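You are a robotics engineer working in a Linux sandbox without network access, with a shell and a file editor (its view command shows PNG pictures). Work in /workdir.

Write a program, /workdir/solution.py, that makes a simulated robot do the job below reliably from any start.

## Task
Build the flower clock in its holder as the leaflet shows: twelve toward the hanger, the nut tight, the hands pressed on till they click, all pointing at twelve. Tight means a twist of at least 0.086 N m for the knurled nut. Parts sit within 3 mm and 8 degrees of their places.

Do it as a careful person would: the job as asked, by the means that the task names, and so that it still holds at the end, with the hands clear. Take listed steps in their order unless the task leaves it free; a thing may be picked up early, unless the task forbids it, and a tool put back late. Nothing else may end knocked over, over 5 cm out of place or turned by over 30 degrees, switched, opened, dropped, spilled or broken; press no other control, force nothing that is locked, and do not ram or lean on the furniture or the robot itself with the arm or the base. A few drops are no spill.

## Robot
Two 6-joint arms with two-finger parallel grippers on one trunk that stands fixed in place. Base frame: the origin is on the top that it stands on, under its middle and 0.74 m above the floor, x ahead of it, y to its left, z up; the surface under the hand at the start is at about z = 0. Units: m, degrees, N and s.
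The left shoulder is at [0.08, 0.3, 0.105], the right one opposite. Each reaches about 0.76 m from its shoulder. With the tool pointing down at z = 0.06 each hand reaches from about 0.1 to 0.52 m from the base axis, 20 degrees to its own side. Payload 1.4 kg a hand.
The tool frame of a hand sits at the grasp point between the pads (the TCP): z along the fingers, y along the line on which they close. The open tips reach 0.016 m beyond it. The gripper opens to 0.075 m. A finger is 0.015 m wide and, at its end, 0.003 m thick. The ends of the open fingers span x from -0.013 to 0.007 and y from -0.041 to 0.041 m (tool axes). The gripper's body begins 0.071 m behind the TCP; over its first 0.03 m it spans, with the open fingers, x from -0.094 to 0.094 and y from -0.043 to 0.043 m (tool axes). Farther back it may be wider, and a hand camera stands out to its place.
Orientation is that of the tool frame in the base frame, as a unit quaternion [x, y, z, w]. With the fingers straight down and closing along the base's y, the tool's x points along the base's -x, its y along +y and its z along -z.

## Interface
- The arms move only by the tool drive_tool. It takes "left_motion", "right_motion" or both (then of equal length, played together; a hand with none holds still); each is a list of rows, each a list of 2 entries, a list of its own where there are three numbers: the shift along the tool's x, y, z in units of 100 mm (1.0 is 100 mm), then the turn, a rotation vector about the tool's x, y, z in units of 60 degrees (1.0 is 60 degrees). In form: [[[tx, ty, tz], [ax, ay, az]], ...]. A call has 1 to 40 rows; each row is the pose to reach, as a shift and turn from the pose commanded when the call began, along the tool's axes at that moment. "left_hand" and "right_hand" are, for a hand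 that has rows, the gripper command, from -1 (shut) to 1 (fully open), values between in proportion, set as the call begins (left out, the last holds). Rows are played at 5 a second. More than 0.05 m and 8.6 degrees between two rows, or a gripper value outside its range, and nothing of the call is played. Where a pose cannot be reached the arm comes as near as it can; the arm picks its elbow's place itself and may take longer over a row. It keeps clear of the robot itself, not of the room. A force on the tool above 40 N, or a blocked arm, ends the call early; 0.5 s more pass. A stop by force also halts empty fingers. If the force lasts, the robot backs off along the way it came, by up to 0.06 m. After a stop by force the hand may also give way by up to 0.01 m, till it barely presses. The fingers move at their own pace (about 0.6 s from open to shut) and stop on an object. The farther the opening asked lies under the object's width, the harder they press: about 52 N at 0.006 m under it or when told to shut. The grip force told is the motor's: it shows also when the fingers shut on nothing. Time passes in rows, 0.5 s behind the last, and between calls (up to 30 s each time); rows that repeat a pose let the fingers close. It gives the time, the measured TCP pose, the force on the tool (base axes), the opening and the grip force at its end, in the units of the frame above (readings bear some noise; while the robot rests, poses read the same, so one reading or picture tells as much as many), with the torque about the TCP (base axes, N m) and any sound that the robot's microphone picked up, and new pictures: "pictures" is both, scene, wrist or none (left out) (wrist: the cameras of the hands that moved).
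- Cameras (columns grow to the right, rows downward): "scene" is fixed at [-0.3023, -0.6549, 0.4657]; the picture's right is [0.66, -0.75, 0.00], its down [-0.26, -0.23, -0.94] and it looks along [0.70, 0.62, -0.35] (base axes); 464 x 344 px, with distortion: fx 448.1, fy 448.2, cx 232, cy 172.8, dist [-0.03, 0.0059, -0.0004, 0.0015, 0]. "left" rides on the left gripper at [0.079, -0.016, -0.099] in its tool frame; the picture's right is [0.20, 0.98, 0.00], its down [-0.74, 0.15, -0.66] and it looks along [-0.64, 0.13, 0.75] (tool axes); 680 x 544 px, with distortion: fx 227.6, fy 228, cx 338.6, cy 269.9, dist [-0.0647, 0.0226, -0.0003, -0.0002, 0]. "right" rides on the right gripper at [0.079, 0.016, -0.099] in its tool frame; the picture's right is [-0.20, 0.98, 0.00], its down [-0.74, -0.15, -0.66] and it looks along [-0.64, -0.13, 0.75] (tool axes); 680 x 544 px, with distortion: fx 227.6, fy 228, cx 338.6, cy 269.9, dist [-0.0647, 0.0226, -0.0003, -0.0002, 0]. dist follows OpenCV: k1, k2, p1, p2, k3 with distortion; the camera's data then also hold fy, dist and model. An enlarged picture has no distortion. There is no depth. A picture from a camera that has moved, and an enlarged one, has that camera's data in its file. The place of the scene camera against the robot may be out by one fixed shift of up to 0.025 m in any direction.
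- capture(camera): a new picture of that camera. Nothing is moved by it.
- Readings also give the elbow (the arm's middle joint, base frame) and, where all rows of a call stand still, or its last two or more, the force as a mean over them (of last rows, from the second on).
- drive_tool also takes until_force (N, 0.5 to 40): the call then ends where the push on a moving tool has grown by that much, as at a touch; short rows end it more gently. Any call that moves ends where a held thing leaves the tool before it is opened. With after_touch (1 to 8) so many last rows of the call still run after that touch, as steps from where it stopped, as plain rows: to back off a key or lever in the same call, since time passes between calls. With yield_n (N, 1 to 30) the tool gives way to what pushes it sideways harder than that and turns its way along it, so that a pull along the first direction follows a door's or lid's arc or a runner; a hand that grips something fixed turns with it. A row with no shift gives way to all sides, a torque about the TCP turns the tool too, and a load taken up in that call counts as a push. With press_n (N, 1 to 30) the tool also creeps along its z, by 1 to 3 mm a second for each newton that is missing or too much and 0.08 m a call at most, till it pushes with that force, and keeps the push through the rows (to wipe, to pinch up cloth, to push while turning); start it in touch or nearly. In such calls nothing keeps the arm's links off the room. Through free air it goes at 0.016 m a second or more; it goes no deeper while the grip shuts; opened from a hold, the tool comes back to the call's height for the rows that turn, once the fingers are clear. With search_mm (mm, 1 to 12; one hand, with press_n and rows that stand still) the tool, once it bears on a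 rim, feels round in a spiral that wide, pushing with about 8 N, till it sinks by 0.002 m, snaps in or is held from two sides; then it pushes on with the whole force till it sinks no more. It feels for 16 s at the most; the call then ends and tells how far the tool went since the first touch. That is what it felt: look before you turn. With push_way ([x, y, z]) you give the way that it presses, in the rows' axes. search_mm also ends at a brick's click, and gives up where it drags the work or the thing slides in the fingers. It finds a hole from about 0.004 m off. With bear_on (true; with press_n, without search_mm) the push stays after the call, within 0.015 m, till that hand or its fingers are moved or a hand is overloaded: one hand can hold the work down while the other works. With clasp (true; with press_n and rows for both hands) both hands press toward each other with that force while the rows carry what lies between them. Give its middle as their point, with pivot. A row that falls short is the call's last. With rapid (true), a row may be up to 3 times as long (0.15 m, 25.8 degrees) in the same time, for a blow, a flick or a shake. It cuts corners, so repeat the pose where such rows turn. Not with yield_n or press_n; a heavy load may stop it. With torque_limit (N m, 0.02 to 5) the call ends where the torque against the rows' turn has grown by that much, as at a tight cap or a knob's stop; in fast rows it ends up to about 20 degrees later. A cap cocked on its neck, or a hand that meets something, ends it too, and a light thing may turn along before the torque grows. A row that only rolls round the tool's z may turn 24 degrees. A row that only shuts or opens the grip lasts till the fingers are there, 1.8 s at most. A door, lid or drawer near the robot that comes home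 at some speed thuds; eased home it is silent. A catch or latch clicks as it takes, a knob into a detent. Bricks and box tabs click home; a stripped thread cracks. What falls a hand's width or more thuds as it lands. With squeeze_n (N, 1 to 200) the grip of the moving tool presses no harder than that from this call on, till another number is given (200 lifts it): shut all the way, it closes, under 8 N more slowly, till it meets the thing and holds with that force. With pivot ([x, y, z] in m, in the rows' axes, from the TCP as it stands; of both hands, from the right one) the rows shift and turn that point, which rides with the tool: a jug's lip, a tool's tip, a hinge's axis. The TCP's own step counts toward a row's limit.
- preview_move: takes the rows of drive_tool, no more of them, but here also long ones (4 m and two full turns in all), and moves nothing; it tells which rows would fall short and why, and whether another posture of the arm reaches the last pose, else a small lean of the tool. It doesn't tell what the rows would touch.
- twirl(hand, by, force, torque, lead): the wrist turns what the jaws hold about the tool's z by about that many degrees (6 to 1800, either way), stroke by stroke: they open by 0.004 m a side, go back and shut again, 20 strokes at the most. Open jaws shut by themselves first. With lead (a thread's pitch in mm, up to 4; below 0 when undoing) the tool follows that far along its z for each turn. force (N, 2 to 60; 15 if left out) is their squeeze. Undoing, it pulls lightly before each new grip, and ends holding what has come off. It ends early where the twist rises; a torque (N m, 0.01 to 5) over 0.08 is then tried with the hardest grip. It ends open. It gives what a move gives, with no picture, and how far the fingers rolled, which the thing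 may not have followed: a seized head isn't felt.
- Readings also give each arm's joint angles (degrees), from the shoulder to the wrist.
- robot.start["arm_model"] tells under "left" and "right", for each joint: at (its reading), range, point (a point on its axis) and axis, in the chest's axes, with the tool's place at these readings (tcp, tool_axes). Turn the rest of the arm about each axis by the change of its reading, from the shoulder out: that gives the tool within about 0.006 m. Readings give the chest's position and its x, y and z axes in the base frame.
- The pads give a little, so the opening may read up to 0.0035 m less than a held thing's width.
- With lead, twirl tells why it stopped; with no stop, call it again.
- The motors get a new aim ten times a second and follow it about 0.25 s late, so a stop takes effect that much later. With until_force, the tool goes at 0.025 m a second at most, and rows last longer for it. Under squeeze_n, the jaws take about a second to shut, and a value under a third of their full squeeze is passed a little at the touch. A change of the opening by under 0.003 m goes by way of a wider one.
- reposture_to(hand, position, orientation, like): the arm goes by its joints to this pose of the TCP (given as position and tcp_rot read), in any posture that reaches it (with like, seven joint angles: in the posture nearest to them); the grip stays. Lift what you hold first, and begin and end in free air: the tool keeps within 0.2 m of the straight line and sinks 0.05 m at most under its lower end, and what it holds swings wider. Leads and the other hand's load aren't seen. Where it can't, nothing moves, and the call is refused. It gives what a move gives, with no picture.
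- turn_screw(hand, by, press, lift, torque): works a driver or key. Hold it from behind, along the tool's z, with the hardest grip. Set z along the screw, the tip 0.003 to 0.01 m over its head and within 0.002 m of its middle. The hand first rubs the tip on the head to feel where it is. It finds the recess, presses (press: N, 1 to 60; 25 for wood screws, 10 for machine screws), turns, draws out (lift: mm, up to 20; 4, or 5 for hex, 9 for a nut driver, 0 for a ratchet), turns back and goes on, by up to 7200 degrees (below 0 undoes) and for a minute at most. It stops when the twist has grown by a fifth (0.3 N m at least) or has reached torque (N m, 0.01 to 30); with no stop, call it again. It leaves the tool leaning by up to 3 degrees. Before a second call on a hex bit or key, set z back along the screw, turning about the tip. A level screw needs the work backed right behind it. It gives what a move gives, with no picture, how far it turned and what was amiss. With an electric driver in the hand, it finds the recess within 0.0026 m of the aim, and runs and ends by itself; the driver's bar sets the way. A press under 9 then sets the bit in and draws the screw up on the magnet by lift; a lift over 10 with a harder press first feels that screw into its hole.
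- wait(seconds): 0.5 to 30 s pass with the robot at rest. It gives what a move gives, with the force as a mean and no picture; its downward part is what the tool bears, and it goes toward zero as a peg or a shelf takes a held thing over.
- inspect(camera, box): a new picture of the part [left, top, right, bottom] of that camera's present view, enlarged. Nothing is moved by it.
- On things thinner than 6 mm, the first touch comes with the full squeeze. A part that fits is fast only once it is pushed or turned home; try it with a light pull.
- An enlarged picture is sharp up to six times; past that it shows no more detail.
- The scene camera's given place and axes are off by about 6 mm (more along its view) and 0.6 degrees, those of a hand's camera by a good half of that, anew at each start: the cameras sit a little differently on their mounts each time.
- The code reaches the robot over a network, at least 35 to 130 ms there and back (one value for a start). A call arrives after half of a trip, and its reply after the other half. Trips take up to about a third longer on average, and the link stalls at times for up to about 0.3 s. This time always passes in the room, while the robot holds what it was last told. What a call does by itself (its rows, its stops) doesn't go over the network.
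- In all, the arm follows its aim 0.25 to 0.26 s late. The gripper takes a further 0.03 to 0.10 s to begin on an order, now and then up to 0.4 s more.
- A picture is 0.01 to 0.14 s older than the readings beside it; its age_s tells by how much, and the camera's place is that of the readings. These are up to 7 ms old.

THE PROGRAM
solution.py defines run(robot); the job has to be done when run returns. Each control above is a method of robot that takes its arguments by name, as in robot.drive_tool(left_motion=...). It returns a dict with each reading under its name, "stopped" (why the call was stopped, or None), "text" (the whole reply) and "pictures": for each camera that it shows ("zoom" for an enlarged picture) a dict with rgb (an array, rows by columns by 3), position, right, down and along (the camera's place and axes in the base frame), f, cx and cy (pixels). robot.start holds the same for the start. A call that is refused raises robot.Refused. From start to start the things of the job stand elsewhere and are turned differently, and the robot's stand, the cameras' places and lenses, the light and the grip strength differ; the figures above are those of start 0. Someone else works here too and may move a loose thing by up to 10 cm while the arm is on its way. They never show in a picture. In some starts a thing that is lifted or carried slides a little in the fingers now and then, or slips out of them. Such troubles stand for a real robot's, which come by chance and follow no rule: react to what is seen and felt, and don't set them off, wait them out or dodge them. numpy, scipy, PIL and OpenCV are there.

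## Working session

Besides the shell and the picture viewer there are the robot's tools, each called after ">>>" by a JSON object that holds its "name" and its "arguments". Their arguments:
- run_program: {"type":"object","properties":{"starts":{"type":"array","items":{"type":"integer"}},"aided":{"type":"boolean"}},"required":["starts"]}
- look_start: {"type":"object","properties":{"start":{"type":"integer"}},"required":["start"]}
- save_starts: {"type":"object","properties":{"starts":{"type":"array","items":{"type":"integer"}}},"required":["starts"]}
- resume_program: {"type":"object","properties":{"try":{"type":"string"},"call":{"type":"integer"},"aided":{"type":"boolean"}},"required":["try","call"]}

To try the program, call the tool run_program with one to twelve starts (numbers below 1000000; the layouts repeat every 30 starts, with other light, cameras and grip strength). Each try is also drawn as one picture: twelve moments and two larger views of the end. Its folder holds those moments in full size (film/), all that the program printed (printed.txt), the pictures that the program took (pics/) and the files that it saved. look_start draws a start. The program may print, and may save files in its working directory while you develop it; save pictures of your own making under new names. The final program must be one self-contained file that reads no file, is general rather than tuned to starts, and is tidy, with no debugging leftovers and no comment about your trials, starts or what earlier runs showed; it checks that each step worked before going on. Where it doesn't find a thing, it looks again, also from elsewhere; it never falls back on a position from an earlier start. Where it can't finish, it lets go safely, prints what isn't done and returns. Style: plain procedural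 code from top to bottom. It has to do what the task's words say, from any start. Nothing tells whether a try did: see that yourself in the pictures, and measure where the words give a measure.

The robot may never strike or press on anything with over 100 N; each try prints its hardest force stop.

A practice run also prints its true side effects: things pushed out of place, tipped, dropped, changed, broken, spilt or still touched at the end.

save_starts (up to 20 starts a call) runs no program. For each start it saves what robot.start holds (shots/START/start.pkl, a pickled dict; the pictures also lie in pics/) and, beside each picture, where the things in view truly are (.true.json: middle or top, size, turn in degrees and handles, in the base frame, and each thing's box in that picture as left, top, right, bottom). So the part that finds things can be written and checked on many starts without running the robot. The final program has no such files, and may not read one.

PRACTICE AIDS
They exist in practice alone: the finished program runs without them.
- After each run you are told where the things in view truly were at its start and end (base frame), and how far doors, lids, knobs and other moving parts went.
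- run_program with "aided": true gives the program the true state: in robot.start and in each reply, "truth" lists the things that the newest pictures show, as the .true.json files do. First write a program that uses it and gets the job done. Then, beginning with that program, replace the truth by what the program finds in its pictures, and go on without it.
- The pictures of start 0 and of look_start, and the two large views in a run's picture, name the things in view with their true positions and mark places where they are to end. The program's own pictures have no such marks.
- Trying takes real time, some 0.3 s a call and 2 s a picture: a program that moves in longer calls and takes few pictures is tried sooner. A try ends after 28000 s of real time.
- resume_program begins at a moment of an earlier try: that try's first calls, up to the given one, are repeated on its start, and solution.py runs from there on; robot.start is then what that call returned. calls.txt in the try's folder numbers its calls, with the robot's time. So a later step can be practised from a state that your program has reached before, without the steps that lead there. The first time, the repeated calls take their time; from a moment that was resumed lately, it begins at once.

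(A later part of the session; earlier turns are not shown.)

```bash
cd /workdir; ls -la . src dev; cat src/a_geom.py
```

```text
.:
total 40
drwxr-xr-x  9 agent agent 4096 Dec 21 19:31 .
drwxr-xr-x 22 root  root  4096 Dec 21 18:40 ..
drwxr-xr-x  3 agent agent 4096 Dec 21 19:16 dev
drwxr-xr-x  2 agent agent 4096 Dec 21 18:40 pics
drwxr-xr-x 15 agent agent 4096 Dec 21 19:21 runs
drwxr-xr-x 22 agent agent 4096 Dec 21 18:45 shots
-rw-r--r--  1 agent agent 1515 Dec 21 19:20 solution.py
drwxr-xr-x  2 agent agent 4096 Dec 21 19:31 src
drwxr-xr-x  3 agent agent 4096 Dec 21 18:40 start0
drwxr-xr-x  2 agent agent 4096 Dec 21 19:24 tmp

dev:
total 186888
drwxr-xr-x 3 agent agent      4096 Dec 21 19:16 .
drwxr-xr-x 9 agent agent      4096 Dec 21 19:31 ..
drwxr-xr-x 2 agent agent      4096 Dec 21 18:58 __pycache__
-rw-r--r-- 1 agent agent      1914 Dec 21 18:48 base.py
-rw-r--r-- 1 agent agent      3719 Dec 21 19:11 fing.pkl
-rw-r--r-- 1 agent agent      2737 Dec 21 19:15 fiterr.py
-rw-r--r-- 1 agent agent      3250 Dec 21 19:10 fitfing.py
-rw-r--r-- 1 agent agent      6464 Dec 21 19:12 fitfix.py
-rw-r--r-- 1 agent agent      3665 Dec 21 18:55 kin.py
-rw-r--r-- 1 agent agent       925 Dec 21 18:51 kin0.py
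-rw-r--r-- 1 agent agent       669 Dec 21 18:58 lib.py
-rw-r--r-- 1 agent agent       742 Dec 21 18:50 mont.py
-rw-r--r-- 1 agent agent      1020 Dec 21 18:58 plot.py
-rw-r--r-- 1 agent agent       944 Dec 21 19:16 rect.py
-rw-r--r-- 1 agent agent 191304679 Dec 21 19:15 views.pkl
-rw-r--r-- 1 agent agent      2735 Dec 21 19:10 vis.py

src:
total 52
drwxr-xr-x 2 agent agent  4096 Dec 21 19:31 .
drwxr-xr-x 9 agent agent  4096 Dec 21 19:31 ..
-rw-r--r-- 1 agent agent  9589 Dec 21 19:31 a_geom.py
-rw-r--r-- 1 agent agent  8030 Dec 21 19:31 b_shapes.py
-rw-r--r-- 1 agent agent 14877 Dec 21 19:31 c_vision.py
-rw-r--r-- 1 agent agent  6645 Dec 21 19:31 d_motion.py
"""Builds the flower clock: hanger, gasket, spacer, dial, washer, nut, then the three hands.

The arms are soft and their readings are off by millimetres, so all fits are steered by the hand
cameras.  Outlines of known shapes are matched in the pictures, and a Kalman filter keeps the arms'
errors and the poses of all things.  Lengths are in metres and joint angles in degrees.
"""
import cv2
import numpy as np
from scipy.spatial import ConvexHull
from scipy.spatial.transform import Rotation

MM = 0.001
DEG = np.pi / 180
SIDE = {"left": 1, "right": -1}
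OTHER = {"left": "right", "right": "left"}

W = {}  # all that is known in this run: readings, commands, the filter and the things


class Unfinished(Exception):
    """A step could not be done."""


# ---------------------------------------------------------------- poses

def rx(a):
    c, s = np.cos(a * DEG), np.sin(a * DEG)
    return np.array([[1, 0, 0], [0, c, -s], [0, s, c]])


def ry(a):
    c, s = np.cos(a * DEG), np.sin(a * DEG)
    return np.array([[c, 0, s], [0, 1, 0], [-s, 0, c]])


def rz(a):
    c, s = np.cos(a * DEG), np.sin(a * DEG)
    return np.array([[c, -s, 0], [s, c, 0], [0, 0, 1]])


def pose(p=(0, 0, 0), R=None):
    T = np.eye(4)
    T[:3, 3] = p
    if R is not None:
        T[:3, :3] = R
    return T


def inv(T):
    return pose(-T[:3, :3].T @ T[:3, 3], T[:3, :3].T)


def to_pose(v):
    return pose(v[:3], cv2.Rodrigues(np.array(v[3:6], float))[0])


def to_vector(T):
    R = T[:3, :3]
    a = np.array([R[2, 1] - R[1, 2], R[0, 2] - R[2, 0], R[1, 0] - R[0, 1]]) / 2
    s = np.linalg.norm(a)
    return np.r_[T[:3, 3], a * (np.arctan2(s, (np.trace(R) - 1) / 2) / s if s > 1e-12 else 1)]


def apply(T, P):
    return np.asarray(P, float) @ T[:3, :3].T + T[:3, 3]


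def lifted(T, dz):
    return pose((0, 0, dz)) @ T


def wrap(a):
    return (a + 180) % 360 - 180


def yaw_of(T):
    return np.arctan2(T[1, 0], T[0, 0]) / DEG


def tilt_of(T):
    return np.arccos(np.clip(T[2, 2], -1, 1)) / DEG


def downward(yaw, lean=0.0):
    """Fingers down and closing level, their tips leaning toward the heading yaw."""
    return rz(yaw) @ ry(180 - lean)


# ---------------------------------------------------------------- the arm

LOW = np.array([-148, -88, 22, -88, 2, -118.0])
HIGH = np.array([173, 118, 175, 88, 178, 118.0])
UPPER_ARM, FOREARM, WRIST = 0.264, np.array([0.245, 0, 0.06]), 0.074
TCP_OFFSET = np.array([0.044, 0, 0.1663])


def arm_base(hand):
    return np.array([0.06, 0.3 * SIDE[hand], 0.105])


def chain(hand, q):
    """The tool's pose, and a point and the axis of each joint from the shoulder's pitch on."""
    s = SIDE[hand]
    R = rz(-s * q[0])
    p = arm_base(hand) + R @ [0.02, 0, 0]
    joints = [(p, R[:, 1])]
    R = R @ ry(q[1])
    p = p + R[:, 2] * UPPER_ARM
    joints.append((p, R[:, 1]))
    R = R @ ry(q[2] - 90)
    p = p + R @ FOREARM
    joints.append((p, R[:, 1]))
    R = R @ ry(q[3])
    p = p + R[:, 0] * WRIST
    joints.append((p, s * R[:, 2]))
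    R = R @ rz(s * (q[4] - 90))
    joints.append((p, -s * R[:, 0]))
    R = R @ rx(-s * q[5]) @ ry(90)
    return pose(p + R @ TCP_OFFSET, R), joints


def forward(hand, q):
    return chain(hand, q)[0]


def inverse(hand, T):
    """Joint angles for a tool pose, or None where it is too far."""
    s = SIDE[hand]
    w = T[:3, 3] - T[:3, :3] @ TCP_OFFSET - arm_base(hand)
    heading = np.arctan2(w[1], w[0]) / DEG
    M = rz(-heading) @ T[:3, :3] @ ry(-90)
    pitch = np.arctan2(-M[2, 0], M[0, 0])
    u = np.hypot(w[0], w[1]) - 0.02 - WRIST * np.cos(pitch)
    v = w[2] + WRIST * np.sin(pitch)
    fore = np.linalg.norm(FOREARM)
    k = (u * u + v * v - UPPER_ARM ** 2 - fore ** 2) / (2 * UPPER_ARM * fore)
    if abs(k) > 1:
        return None
    bend = np.arccos(k)
    shoulder = (np.arctan2(u, v) - np.arctan2(fore * np.sin(bend), UPPER_ARM + fore * k)) / DEG
    elbow = (bend + np.arctan2(FOREARM[2], FOREARM[0])) / DEG
    return np.array([-s * heading, shoulder, elbow, wrap(pitch / DEG - shoulder - elbow + 90),
                     90 + s * np.arcsin(np.clip(M[1, 0], -1, 1)) / DEG,
                     -s * np.arctan2(-M[1, 2], M[1, 1]) / DEG])


def joint_room(q):
    return -99.0 if q is None else min((q - LOW).min(), (HIGH - q).min())


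def gravity_load(hand, q):
    """Rough torques of the links' weight on the joints from the shoulder's pitch on."""
    T, joints = chain(hand, q)
    P = np.array([p for p, _ in joints])
    A = np.array([a for _, a in joints])
    centres = np.vstack([(P[:3] + P[1:4]) / 2, P[3], apply(T, [-0.03, 0, -0.09])])
    weights = 9.8 * np.array([1.4, 1.0, 0.47, 0.4, 0.7])
    beyond = np.triu(np.ones((5, 5))) * weights
    lever = beyond @ centres - beyond.sum(1)[:, None] * P
    return lever[:, 0] * A[:, 1] - lever[:, 1] * A[:, 0]


def read_pose(hand):
    r = W["read"]
    return pose(r[hand + "_position"], Rotation.from_quat(r[hand + "_tcp_rot"]).as_matrix())


def read_joints(hand):
    q = inverse(hand, read_pose(hand))
    told = np.delete(np.array(W["read"][hand + "_joint angles"], float), 2)
    return told if q is None or np.abs(q - told).max() > 8 else q


def opening(hand):
    return W["read"][hand + "_width"]


# ---------------------------------------------------------------- the filter

# Per arm: joint offsets, sag under load, place of the foot, place of the tool, and a part that
# holds only near the posture in which it was seen.
PASSING = np.array([0.6 * MM] * 3 + [0.2 * DEG] * 3)
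ARM_SIGMA = np.r_[[2.0] * 6, 0.15, 0.2, 0.8, 0.8, 1.5, [4 * MM] * 3, [0.7 * DEG] * 2,
                  [0.6 * MM] * 3, [0.3 * DEG] * 3, PASSING]
ARM_AT = {"left": 0, "right": len(ARM_SIGMA)}


def start_filter(names):
    n = 2 * len(ARM_SIGMA)
    W["at"] = {name: n + 6 * k for k, name in enumerate(names)}
    W["x"] = np.zeros(n + 6 * len(names))
    W["P"] = np.diag(np.r_[ARM_SIGMA, ARM_SIGMA, np.zeros(6 * len(names))] ** 2)
    W["things"] = {}
    W["last_seen"] = {hand: read_joints(hand) for hand in SIDE}


def arm_slots(hand):
    return np.arange(len(ARM_SIGMA)) + ARM_AT[hand]


def thing_slots(name):
    return np.arange(6) + W["at"][name]


def tool_pose(hand, q=None, x=None):
    """Where the tool truly is at these joint readings."""
    q = read_joints(hand) if q is None else q
    e = (W["x"] if x is None else x)[arm_slots(hand)]
    T = forward(hand, q + e[:6] + np.r_[0, e[6:11] * gravity_load(hand, q)])
    foot = pose(arm_base(hand))
    return foot @ to_pose(np.r_[e[11:16], 0]) @ inv(foot) @ T @ to_pose(e[16:22] + e[22:28])


def joints_for(hand, T):
    """The joint readings at which the tool truly is at T, or None."""
    aim = T
    for _ in range(5):
        q = inverse(hand, aim)
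        if q is None:
            aim = pose((arm_base(hand) - aim[:3, 3]) * 0.02) @ aim
            continue
        miss = inv(tool_pose(hand, q)) @ T
        aim = aim @ miss
    return inverse(hand, aim) if q is not None else None


def thing_pose(name, x=None):
    thing = W["things"][name]
    T = thing["origin"] @ to_pose((W["x"] if x is None else x)[thing_slots(name)])
    if thing["on"] in SIDE:
        return tool_pose(thing["on"], None, x) @ T
    return thing_pose(thing["on"], x) @ T if thing["on"] else T


def slots_behind(name):
    if name in SIDE:
        return arm_slots(name)
    if name is None:
        return np.zeros(0, int)
    return np.r_[thing_slots(name), slots_behind(W["things"][name]["on"])]


def frame(name, x=None):
    if name in SIDE:
        return tool_pose(name, None, x)
    return np.eye(4) if name is None else thing_pose(name, x)


def relative(a, b):
    """The pose of b seen from a, and how it changes (in b's axes) with the filter's state."""
    T = inv(frame(a)) @ frame(b)
    H = np.zeros((6, len(W["x"])))
    for i in np.setxor1d(slots_behind(a), slots_behind(b)):
        x = W["x"].copy()
        x[i] += 1e-5
        H[:, i] = to_vector(inv(T) @ inv(frame(a, x)) @ frame(b, x)) / 1e-5
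    return T, H


def spread(side, up, tilt, turn):
    """Standard deviations of a pose, from millimetres and degrees."""
    return np.array([side * MM, side * MM, up * MM, tilt * DEG, tilt * DEG, turn * DEG])


def suppose(name, on, T, sigma):
    """Forgets what was known of a thing and takes it to be about at T on another."""
    i = thing_slots(name)
    W["things"][name] = {"on": on, "origin": T}
    W["x"][i] = 0
    W["P"][i, :] = W["P"][:, i] = 0
    W["P"][i, i] = sigma ** 2


def doubt(name, sigma):
    i = thing_slots(name)
    W["P"][i, i] += sigma ** 2


def hand_over(name, on):
    """From now on the thing moves with another thing or with a hand."""
    T, H = relative(on, name)
    i = thing_slots(name)
    F = np.eye(len(W["x"]))
    F[i] = H
    W["P"] = F @ W["P"] @ F.T
    W["x"][i] = 0
    W["things"][name] = {"on": on, "origin": T}


def fade(hand, least=0.0):
    """What was learnt of an arm's error near one posture fades as the arm moves on."""
    q = read_joints(hand)
    keep = np.exp(-least - np.linalg.norm((q - W["last_seen"][hand]) * [1, 1, 1, 0.7, 0.5, 0.3]) / 25)
    i = arm_slots(hand)[-6:]
    W["x"][i] *= keep
    W["P"][i, :] *= keep
    W["P"][:, i] *= keep
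    W["P"][i, i] += (1 - keep ** 2) * PASSING ** 2
    W["last_seen"][hand] = q


def learn(H, shift, information):
    """Takes in a relative pose that was fitted with the filter's own prediction as its prior."""
    P = W["P"]
    C = H @ P @ H.T + 1e-14 * np.eye(6)
    W["x"] = W["x"] + P @ H.T @ np.linalg.solve(C, shift)
    P = P - P @ H.T @ np.linalg.solve(np.eye(6) + information @ C, information) @ H @ P
    W["P"] = (P + P.T) / 2
```

```bash
cd /workdir; cat src/b_shapes.py src/c_vision.py
```

```text
# ---------------------------------------------------------------- shapes

# A part's origin is the middle of its hole's lower end; its x points to twelve.
# radius, height, radius of the hole, height of the seat on the clock, board, place on it (all mm)
PARTS = {
    "steel hanger": (15.0, 1.0, 4.3, 56.0, "dial board", (-59, 75, 20)),
    "rubber gasket": (11.8, 2.5, 5.0, 57.0, "dial board", (70, 75, 20)),
    "dial spacer": (19.5, 8.0, 4.4, 59.5, None, None),
    "flowered dial": (60.0, 1.2, 4.3, 67.5, "dial board", (-35, -50, 63)),
    "brass washer": (9.2, 1.6, 4.7, 68.7, "hands board", (0, 85, 20)),
    "knurled nut": (9.1, 8.0, 5.0, 70.3, "hands board", (-60, 85, 20)),
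    "hour hand": (6.0, 5.0, 3.0, 80.0, "hands board", (-45, 30, 20)),
    "minute hand": (6.0, 5.0, 2.1, 85.0, "hands board", (-45, -30, 20)),
    "second hand": (6.0, 6.0, 0.0, 90.0, "hands board", (-45, -90, 20)),
}
RADIUS, HEIGHT, HOLE, SEAT = ({name: row[k] * MM for name, row in PARTS.items()} for k in range(4))
FIXTURES = ("holder", "movement", "dial board", "hands board")
# Half of a pointer's outline as (length, half width), and the height of its upper face
POINTER = {
    "hour hand": np.array([[6, 2.4], [22, 3.6], [32, 0.3]]) * MM,
    "minute hand": np.array([[6, 1.8], [32, 2.8], [46, 0.3]]) * MM,
    "second hand": np.array([[6, 0.9], [33, 1.4], [49, 0.3]]) * MM,
}
POINTER_TOP = 2.4 * MM
# Steps of the movement's shaft: radius, foot, top
SHAFT = np.array([[3.9, 56, 80], [2.6, 80, 85], [1.7, 85, 90], [0.9, 90, 94]]) * MM
SHAFT_TIP = SHAFT[-1, 2]
BOARD = np.array([110, 120, 8]) * MM
PLATE, BLOCK, CASE = np.array([[65, 65, 7.4], [39.2, 39.2, 48.4], [28, 28, 55.2]]) * MM
# Corners of a finger: tool x, distance behind its pad, tool z
FINGER = np.array([[5.26, 0, 16], [5.91, 2.74, 16.91], [6.06, 7.64, -11.33], [6.59, 21.65, -46],
                   [-5.07, 0, 16], [-17.76, 0, 2.13], [-40.59, 1.62, -23.46]]) * MM
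TIP = 16 * MM
FULL_OPENING = 0.075


def box_corners(low, high):
    return np.array([[x, y, z] for x in (low[0], high[0]) for y in (low[1], high[1]) for z in (low[2], high[2])])


def slab_corners(size, foot=0.0):
    return box_corners((-size[0], -size[1], foot), size)


def disc_corners(radius, low, high, at=(0, 0)):
    a = np.arange(16) * np.pi / 8
    return np.array([[at[0] + radius * np.cos(t), at[1] + radius * np.sin(t), z] for t in a for z in (low, high)])


def faces(corners):
    return np.unique(ConvexHull(corners).equations.round(7), axis=0)


def solids_of(name):
    """Convex pieces of a thing, as far as they hide others."""
    if name == "holder":
        return [slab_corners(BLOCK)]
    if name == "movement":
        return [slab_corners(CASE, BLOCK[2])] + [disc_corners(*step) for step in SHAFT]
    if name == "dial board":
        return [disc_corners(0.012, 0, 0.063, np.array(PARTS["flowered dial"][5]) * MM)]
    if name == "hands board":
        return []
    if name == "steel hanger":
        return [box_corners((-0.015, -0.015, 0), (0.051, 0.015, HEIGHT[name]))]
    pieces = [disc_corners(RADIUS[name], 0, HEIGHT[name])]
    if name in POINTER:
        pieces.append([[x, s * y, z] for x, y in POINTER[name] for s in (1, -1) for z in (POINTER_TOP - MM, POINTER_TOP)])
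    return pieces


SOLIDS = {name: [faces(c) for c in solids_of(name)] for name in (*FIXTURES, *PARTS)}
FINGER_PIECES = [np.vstack([FINGER[[0, 1, 2, 4, 5]], np.array([[6, 0, -12], [-5, 2.5, 16]]) * MM]),
                 np.vstack([FINGER[[2, 3, 5, 6]], np.array([[6, 0, -11], [8, 0, -60], [8, 27, -56], [8, 20, -72],
                                                            [-65, 0, -50], [-65, 12, -60]]) * MM])]
FINGER_SOLIDS = {s: [faces(c * [1, s, 1]) for c in FINGER_PIECES] for s in (1, -1)}
PALM_SOLID = faces(box_corners((-0.085, -0.047, -0.2), (0.008, 0.047, -0.058)))


def line(a, b, n, margin=0.06):
    """Points of an outline, each with its direction."""
    a, b = np.array(a, float), np.array(b, float)
    t = np.linspace(margin, 1 - margin, n)[:, None]
    return np.hstack([a + (b - a) * t, np.tile((b - a) / np.linalg.norm(b - a), (n, 1))])


def arc(radius, z, start, end, n, at=(0, 0)):
    a = start + (end - start) * (np.arange(n) + 0.5) / n
    c, s, o = np.cos(a), np.sin(a), np.zeros(n)
    return np.c_[at[0] + radius * c, at[1] + radius * s, o + z, -s, c, o]


def slab_outline(size, foot, eye, n, upright=False, lower=True):
    x, y, top = size
    corners = [(x, y), (-x, y), (-x, -y), (x, -y)]
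    facing = [eye[1] > y, eye[0] < -x, eye[1] < -y, eye[0] > x]
    parts = []
    for i in range(4):
        a, b = corners[i], corners[(i + 1) % 4]
        if lower or not facing[i]:
            z = foot if facing[i] else top
            parts.append(line((*a, z), (*b, z), n))
        if upright and facing[i] != facing[i - 1]:
            parts.append(line((*a, top), (*a, foot), n // 2, 0.15) if facing[i] else line((*a, foot), (*a, top), n // 2, 0.15))
    return np.vstack(parts)


def flanks(radius, low, high, eye, n):
    """The two upright lines that bound a cylinder as seen from the eye."""
    toward = np.arctan2(eye[1], eye[0])
    half = np.arccos(min(radius / max(np.hypot(eye[0], eye[1]), 1e-6), 1))
    feet = [radius * np.array([np.cos(a), np.sin(a)]) for a in (toward + half, toward - half)]
    return np.vstack([line((*foot, low), (*foot, high), n, 0.1) for foot in feet])


def marked(points, bluer=0):
    """Adds whether the inside of the outline is bluer (1) or warmer (-1) than the outside; 0 is either."""
    return np.c_[points, np.full(len(points), bluer)]


def outline(name, eye):
    """The edges of a thing that show from the eye, all in the thing's own frame."""
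    near = np.arctan2(eye[1], eye[0])
    if name in ("dial board", "hands board"):
        return marked(slab_outline(BOARD, 0, eye, 40), 1)
    if name == "holder":
        block = slab_outline(BLOCK, PLATE[2], eye, 20, upright=True)
        behind = eye + (block[:, :3] - eye) * ((eye[2] - PLATE[2]) / (eye[2] - block[:, 2]))[:, None]
        on_plate = np.abs(behind[:, :2]).max(1) < PLATE[0] - 3 * MM
        return np.vstack([marked(slab_outline(PLATE, 0, eye, 24), 1), marked(block[on_plate], -1)])
    if name == "movement":
        edges = [flanks(r, low + 0.5 * MM, top - MM, eye, n) for (r, low, top), n in zip(SHAFT, (14, 4, 4, 3))]
        edges.append(arc(SHAFT[1, 0], SHAFT[1, 1], near - 1.1, near + 1.1, 7))
        return marked(np.vstack(edges))
    radius, height = RADIUS[name], HEIGHT[name]
    if name == "steel hanger":
        z = height / 2
        edges = [line((-0.005, s * radius, z), (0.041, s * radius, z), 14) for s in (1, -1)]
        edges += [line((x, -0.005, z), (x, 0.005, z), 6) for x in (-0.015, 0.051)]
        edges += [arc(0.01, z, k * np.pi / 2, (k + 1) * np.pi / 2, 6, at)
                  for k, at in enumerate([(0.041, 0.005), (-0.005, 0.005), (-0.005, -0.005), (0.041, -0.005)])]
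        edges += [arc(HOLE[name], z, 0, 2 * np.pi, 16), arc(4.4 * MM, z, 0.7, 2 * np.pi - 0.7, 12, (0.038, 0))]
        return marked(np.vstack(edges))
    n = 60 if name == "flowered dial" else 20
    edges = [arc(radius, 0, near - 1.5, near + 1.5, n), arc(radius, height, near + 1.5, near + 2 * np.pi - 1.5, n)]
    if HOLE[name]:
        edges.append(arc(HOLE[name], height, 0, 2 * np.pi, 16))
    if name in POINTER:
        shape = POINTER[name]
        edges[1] = edges[1][(edges[1][:, 0] < 0) | (np.abs(edges[1][:, 1]) > shape[0, 1] + MM)]
        for a, b in zip(shape, shape[1:]):
            edges += [line((a[0], s * a[1], POINTER_TOP - 0.4 * MM), (b[0], s * b[1], POINTER_TOP - 0.4 * MM), 9, 0.1) for s in (1, -1)]
    return marked(np.vstack(edges))


def finger_outline(hand, width):
    edges = []
    for s in (1, -1):
        P = np.c_[FINGER[:, 0], s * (width / 2 + FINGER[:, 1]), FINGER[:, 2]]
        edges += [line(P[a], P[b], n, margin) for a, b, n, margin in
                  [(0, 1, 3, 0.3), (1, 2, 14, 0.1), (2, 3, 14, 0.1), (0, 4, 6, 0.2), (4, 5, 10, 0.1), (5, 6, 8, 0.1)]]
    return marked(np.vstack(edges))


# ---------------------------------------------------------------- pictures

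WIDE_F = 227.6


def call(control, **arguments):
    reply = getattr(W["robot"], control)(**arguments)
    if "left_position" in reply:
        W["read"] = reply
    return reply


def nominal_mount(hand):
    """The hand camera in the tool's frame, as built."""
    s = SIDE[hand]
    along = np.array([-0.6432, 0.1328 * s, 0.7541])
    along /= np.linalg.norm(along)
    right = np.array([0.2025 * s, 0.9793, 0])
    right -= along * (right @ along)
    right /= np.linalg.norm(right)
    return pose((0.079, -0.0163 * s, -0.0987), np.c_[right, np.cross(along, right), along])


def camera_pose(hand):
    return tool_pose(hand) @ W["mount"][hand]


def project(lens, P):
    """Pixels of points that are given in the camera's frame."""
    z = np.maximum(P[..., 2], 1e-3)
    x, y = P[..., 0] / z, P[..., 1] / z
    if "dist" in lens:
        k1, k2, p1, p2 = lens["dist"][:4]
        r2 = np.minimum(x * x + y * y, 5)
        k = 1 + k1 * r2 + k2 * r2 * r2
        x, y = x * k + 2 * p1 * x * y + p2 * (r2 + 2 * x * x), y * k + p1 * (r2 + 2 * y * y) + 2 * p2 * x * y
    return np.stack([lens["cx"] + lens["f"] * x, lens["cy"] + lens.get("fy", lens["f"]) * y], -1)


def prepared(hand, picture):
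    picture = dict(picture, hand=hand, zoom=picture["f"] / W["lens"][hand]["f"])
    picture["image"] = cv2.GaussianBlur(picture["rgb"].astype(np.float32), (0, 0), 0.7)
    return picture


def wide_picture(hand):
    fade(hand, 0.02)
    return prepared(hand, call("capture", camera=hand)["pictures"][hand])


def close_picture(hand, point, span):
    """An enlarged picture that is about span metres wide at a point."""
    fade(hand, 0.02)
    lens = W["lens"][hand]
    P = apply(inv(camera_pose(hand)), point)
    size = np.array(lens["rgb"].shape[1::-1])
    half = np.clip(span * lens["f"] / max(P[2], 0.02), 114, 500) / 2 * np.array([1, 0.8])
    middle = np.clip(project(lens, P), half, size - half - 1)
    box = [int(v) for v in (*(middle - half), *(middle + half))]
    return prepared(hand, call("inspect", camera=hand, box=box)["pictures"]["zoom"])


def blueness(rgb):
    return 300 * (rgb[..., 2] - rgb[..., 0]) / (rgb.sum(-1) + 20)


def sample(image, pixels):
    flat = pixels.reshape(-1, pixels.shape[-2], 2).astype(np.float32)
    values = np.concatenate([cv2.remap(image, part, None, cv2.INTER_LINEAR, borderMode=cv2.BORDER_REPLICATE)
                             for part in np.array_split(flat, len(flat) // 30000 + 1)])
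    return values.reshape(pixels.shape[:-1] + image.shape[2:])


def in_frame(picture, pixels, margin=4):
    height, width = picture["rgb"].shape[:2]
    u, v = pixels[..., 0], pixels[..., 1]
    return (u > margin) & (u < width - margin) & (v > margin) & (v < height - margin)


def crosses(solid, eye, points, margin):
    """Which of the rays from the points to the eye run through a convex solid."""
    depth = points @ solid[:, :3].T + solid[:, 3] - margin
    rate = eye @ solid[:, :3].T + solid[:, 3] - margin - depth
    t = -depth / np.where(np.abs(rate) < 1e-12, 1e-12, rate)
    return np.where(rate < 0, t, 0).max(1).clip(0) < np.where(rate >= 0, t, 1).min(1).clip(None, 1)


def hidden(hand, points, own=None, margin=0.7 * MM):
    """Which points are hidden from a hand's camera by the grippers or by the things known."""
    eye = camera_pose(hand)[:3, 3]
    pieces = []
    for side in SIDE:
        T = tool_pose(side)
        grown = margin if side == hand else margin + MM
        pieces.append((T, PALM_SOLID, grown))
        pieces += [(T @ pose((0, s * opening(side) / 2, 0)), solid, grown) for s in (1, -1) for solid in FINGER_SOLIDS[s]]
    for name in W["things"]:
        T = thing_pose(name)
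        pieces += [(T, solid, -0.4 * MM if name == own else 0.3 * MM) for solid in SOLIDS[name]]
    out = np.zeros(len(points), bool)
    for T, solid, grown in pieces:
        back = inv(T)
        out |= crosses(solid, apply(back, eye), apply(back, points), grown)
    return out


# ---------------------------------------------------------------- matching outlines

def outline_pixels(picture, T, edges):
    """Pixels and outward normals of an outline, and how far each point moves along its normal as T varies."""
    points = edges[:, :3]
    pixels = project(picture, apply(T, points))
    along = project(picture, apply(T, points + 1e-5 * edges[:, 3:6])) - pixels
    normals = np.c_[-along[:, 1], along[:, 0]] / (np.linalg.norm(along, axis=1, keepdims=True) + 1e-12)
    slide = np.stack([((project(picture, apply(T, points + 1e-5 * e)) - pixels) * normals).sum(1) / 1e-5 for e in np.eye(3)], 1)
    return pixels, normals, np.hstack([slide, np.cross(points, slide)])


def contrast(inner, outer, bluer):
    """How much two colours look like the two sides of an edge."""
    plain = np.linalg.norm(inner - outer, axis=-1) * 130 / (np.maximum(inner, outer).mean(-1) + 40)
    return np.where(bluer == 0, plain, bluer * (blueness(inner) - blueness(outer)))


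def nearest_edges(picture, pixels, normals, bluer, reach):
    """For each point, how far along its normal the best edge within reach lies, and its strength."""
    steps = np.arange(-np.ceil(reach.max()) - 1.5, np.ceil(reach.max()) + 1.6, 0.5)
    line_up = pixels[:, None] + steps[:, None] * normals[:, None]
    across = np.c_[normals[:, 1], -normals[:, 0]][:, None]
    colours = sum(sample(picture["image"], line_up + k * across) for k in (-1.2, 0, 1.2)) / 3
    strength = contrast(colours[:, :-4], colours[:, 4:], bluer[:, None])
    sharp = np.linalg.norm(colours[:, :-4] - colours[:, 4:], axis=-1)
    steps, rows = steps[2:-2], np.arange(len(pixels))
    peaks = (strength >= np.roll(strength, 1, 1)) & (strength >= np.roll(strength, -1, 1))
    peaks[:, [0, -1]] = False
    ratio = steps / reach[:, None]
    worth = np.where(peaks & (np.abs(ratio) <= 1), np.sqrt(strength.clip(0)) * np.exp(-0.7 * ratio ** 2), 0)
    best = worth.argmax(1)
    found = np.where(worth[rows, best] > 0, strength[rows, best], 0)
    best = np.where(np.abs(np.arange(len(steps)) - best[:, None]) <= 2, sharp, 0).argmax(1).clip(1, len(steps) - 2)
    a, b, c = (sharp[rows, best + k] for k in (-1, 0, 1))
    return steps[best] + 0.25 * np.clip((a - c) / np.minimum(a - 2 * b + c, -1e-6), -2, 2), found


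def best_shift(picture, T, edges, C):
    """Slides an outline over the picture as far as its uncertainty allows; gives the likeliest change of pose."""
    pixels, normals, _ = outline_pixels(picture, T, edges)
    middle = edges[:, :3].mean(0)
    G = np.stack([(project(picture, apply(T @ to_pose(1e-5 * e), middle)) - project(picture, apply(T, middle))) / 1e-5
                  for e in np.eye(6)], 1)
    S = G @ C @ G.T + 0.3 * np.eye(2)
    reach = np.minimum(3.5 * np.sqrt(np.diag(S)), 150)
    step = max(1.0, reach.max() / 22)
    grid = np.stack(np.meshgrid(*[np.arange(-np.ceil(r / step), np.ceil(r / step) + 1) * step for r in reach]), -1).reshape(-1, 2)
    image = picture["image"] if step < 1.5 else cv2.GaussianBlur(picture["image"], (0, 0), step / 2)
    at, gap = pixels + grid[:, None], max(1.5, step) * normals
    across = np.c_[gap[:, 1], -gap[:, 0]]
    score = contrast(sample(image, at - gap), sample(image, at + gap), edges[:, 6])
    score -= contrast(sample(image, at - across), sample(image, at + across), 0) * (edges[:, 6] == 0)
    score = np.tanh(score / 20).mean(1) - 0.006 * ((grid @ np.linalg.inv(S)) * grid).sum(1)
    return C @ G.T @ np.linalg.solve(S, grid[score.argmax()])


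def match(picture, T, C, edges_at, noise):
    """Fits an outline's pose near T, whose covariance is C.

    Gives the change of pose, the information gained, and the share of the outline that was found.
    """
    scale = picture["zoom"] ** 0.6
    edges = edges_at(T)
    if len(edges) < 10:
        return np.zeros(6), np.zeros((6, 6)), 0.0
    change = best_shift(picture, T, edges, C)
    prior = np.linalg.inv(C + 1e-14 * np.eye(6))
    J = outline_pixels(picture, T, edges)[2]
    loose = np.linalg.inv(prior + J.T @ J / len(J) / (2 * scale) ** 2)
    wide = np.percentile(np.sqrt(((J @ C) * J).sum(1)), 80)
    for k, reach in enumerate(np.geomspace(np.clip(wide, 2.5 * scale, 16), 1.3 * scale, 7 if wide > 4 * scale else 4)):
        if k in (0, 2):
            edges = edges_at(T @ to_pose(change))
            if len(edges) < 10:
                return np.zeros(6), np.zeros((6, 6)), 0.0
        pixels, normals, J = outline_pixels(picture, T @ to_pose(change), edges)
        offset, strength = nearest_edges(picture, pixels, normals, edges[:, 6], np.full(len(edges), reach))
        trust = np.clip((strength - 3) / 10, 0, 1) / (noise * scale) ** 2
        step = np.zeros(6)
        for _ in range(5):
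            miss = offset - J @ step
            weight = trust / (1 + (miss / (0.45 * reach)) ** 2) ** 2
            information = J.T @ (J * weight[:, None])
            step = np.linalg.solve(information + prior, J.T @ (weight * offset) - prior @ change)
        change = to_vector(to_pose(change) @ to_pose(step))
    return change, information, np.mean((np.abs(offset - J @ step) < 0.7 * scale) & (strength > 5))


def visible_outline(picture, name, T):
    """The part of a thing's outline that shows in a picture when the thing is at T in the camera's frame."""
    edges = outline(name, inv(T)[:3, 3])
    P = apply(T, edges[:, :3])
    edges = edges[in_frame(picture, project(picture, P), 6) & (P[:, 2] > 0.03) & (np.hypot(P[:, 0], P[:, 1]) < 1.7 * P[:, 2])]
    return edges[~hidden(picture["hand"], apply(thing_pose(name), edges[:, :3]), name)]


def see(picture, name, least=0.5):
    """Looks for a thing where it is expected; if enough of it is found, the filter learns from that."""
    hand = picture["hand"]
    T, H = relative(hand, name)
    C = H @ W["P"] @ H.T
    change, information, share = match(picture, inv(W["mount"][hand]) @ T, C,
                                       lambda at: visible_outline(picture, name, at), 0.8)
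    surprise = change @ np.linalg.solve(C + 1e-14 * np.eye(6), change)
    found = share >= least and surprise < 50
    if found:
        learn(H, change, information)
    W["last_match"] = share, surprise
    return found


def find_mount(hand, picture):
    """Corrects the camera's place on the gripper by the outline of the open fingers."""
    edges = finger_outline(hand, FULL_OPENING)
    T = inv(W["mount"][hand])
    edges = edges[in_frame(picture, project(picture, apply(T, edges[:, :3])), 12)]
    C = W["mount_doubt"][hand]
    change, information, share = match(picture, T, C, lambda at: edges, 0.6)
    if share > 0.6:
        W["mount"][hand] = inv(T @ to_pose(change))
        W["mount_doubt"][hand] = np.linalg.inv(np.linalg.inv(C) + information)
    return share > 0.6


def start_cameras():
    W["lens"] = {hand: W["robot"].start["pictures"][hand] for hand in SIDE}
    W["mount"] = {hand: nominal_mount(hand) for hand in SIDE}
    W["mount_doubt"] = {}
    sigma = np.r_[2.5 * MM, 2.5 * MM, 4.5 * MM, [0.25 * DEG] * 3]
    for hand, T in W["mount"].items():
        A = np.stack([to_vector(T @ to_pose(1e-5 * e) @ inv(T)) / 1e-5 for e in np.eye(6)], 1)
        W["mount_doubt"][hand] = A @ np.diag(sigma ** 2) @ A.T


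# ---------------------------------------------------------------- finding the boards and the holder

def frame_points(half_x, half_y, z, n):
    return slab_outline((half_x, half_y, z), z, (0, 0, 1), n)[:, :3]


def fixture_pattern(name):
    """Points about a fixture, each with whether it is painted (1) or bare wood (-1)."""
    if name == "holder":
        rings = [(frame_points(0.054, 0.054, PLATE[2], 6), 1), (frame_points(0.08, 0.08, 0, 6), -0.7),
                 (frame_points(0.018, 0.018, CASE[2], 3), 1), (frame_points(0.038, 0.038, 0.036, 4), -1)]
    else:
        rings = [(frame_points(BOARD[0] - 0.014, BOARD[1] - 0.014, BOARD[2], 8), 1),
                 (frame_points(0.05, 0.06, BOARD[2], 3), 1), (frame_points(BOARD[0] + 0.014, BOARD[1] + 0.014, 0, 8), -1)]
    return np.vstack([p for p, _ in rings]), np.concatenate([np.full(len(p), float(v)) for p, v in rings])


def gripper_mask(picture):
    """True where the picture shows the hand's own gripper."""
    hand = picture["hand"]
    mask = np.zeros(picture["rgb"].shape[:2], np.uint8)
    pieces = [c * [1, s, 1] + [0, s * opening(hand) / 2, 0] for c in FINGER_PIECES for s in (1, -1)]
    pieces.append(box_corners((-0.085, -0.055, -0.13), (0.008, 0.055, -0.058)))
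    lens = {key: picture[key] for key in ("f", "cx", "cy")}
    for corners in pieces:
        P = apply(inv(W["mount"][hand]), corners)
        cv2.fillConvexPoly(mask, cv2.convexHull(project(lens, P).astype(np.int32)), 1)
    return cv2.dilate(mask, np.ones((7, 7), np.uint8)) > 0


def paint_map(picture):
    """1 where the picture is bluer than the table's wood, -1 on wood, 0 where the gripper is."""
    blue = cv2.GaussianBlur(blueness(picture["image"]), (0, 0), 1.5)
    free = ~gripper_mask(picture)
    wood = np.percentile(blue[:len(blue) // 2][free[:len(blue) // 2]], 25)
    return (np.clip((blue - wood - 42) / 15, -1, 1) * free).astype(np.float32)


def fixture_guesses(picture, name, ys):
    """The likeliest places of a fixture in a wide picture, best first."""
    points, kinds = fixture_pattern(name)
    paint, back = paint_map(picture), inv(camera_pose(picture["hand"]))
    places = np.array([[x, y, 0] for x in np.arange(0.16, 0.52, 0.01) for y in np.arange(*ys, 0.01)])
    guesses = []
    for yaw in np.arange(-16, 17, 8) if name == "holder" else np.arange(-48, 49, 6):
        P = apply(back, places[:, None] + points @ rz(yaw).T)
        pixels = project(picture, P)
        score = (sample(paint, pixels) * (in_frame(picture, pixels) & (P[..., 2] > 0.03))) @ kinds / np.abs(kinds).sum()
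        guesses += [(score[i], pose(places[i], rz(yaw))) for i in np.argsort(-score)[:8]]
    kept = []
    for score, T in sorted(guesses, key=lambda g: -g[0]):
        if score > 0.3 and all(np.linalg.norm(T[:3, 3] - K[:3, 3]) > 0.025 for K in kept):
            kept.append(T)
    return kept[:3]


def peg_pose(name):
    return pose(np.array(PARTS[name][5]) * MM)


def find_fixture(picture, name, ys):
    """Searches a wide picture for a fixture, and expects what belongs on it to be there."""
    for T in fixture_guesses(picture, name, ys):
        suppose(name, None, T, spread(10, 0.05, 0.02, 4))
        if name == "holder":
            suppose("movement", name, np.eye(4), spread(0.4, 0.15, 0.1, 0.7))
        riders = [part for part, row in PARTS.items() if row[4] == name]
        for part in riders:
            suppose(part, name, peg_pose(part), spread(0.7, 0.1, 0.3, 1.5))
        if see(picture, name, 0.6):
            return True
        for thing in [name, *riders, *["movement"] * (name == "holder")]:
            del W["things"][thing]
    return False
```

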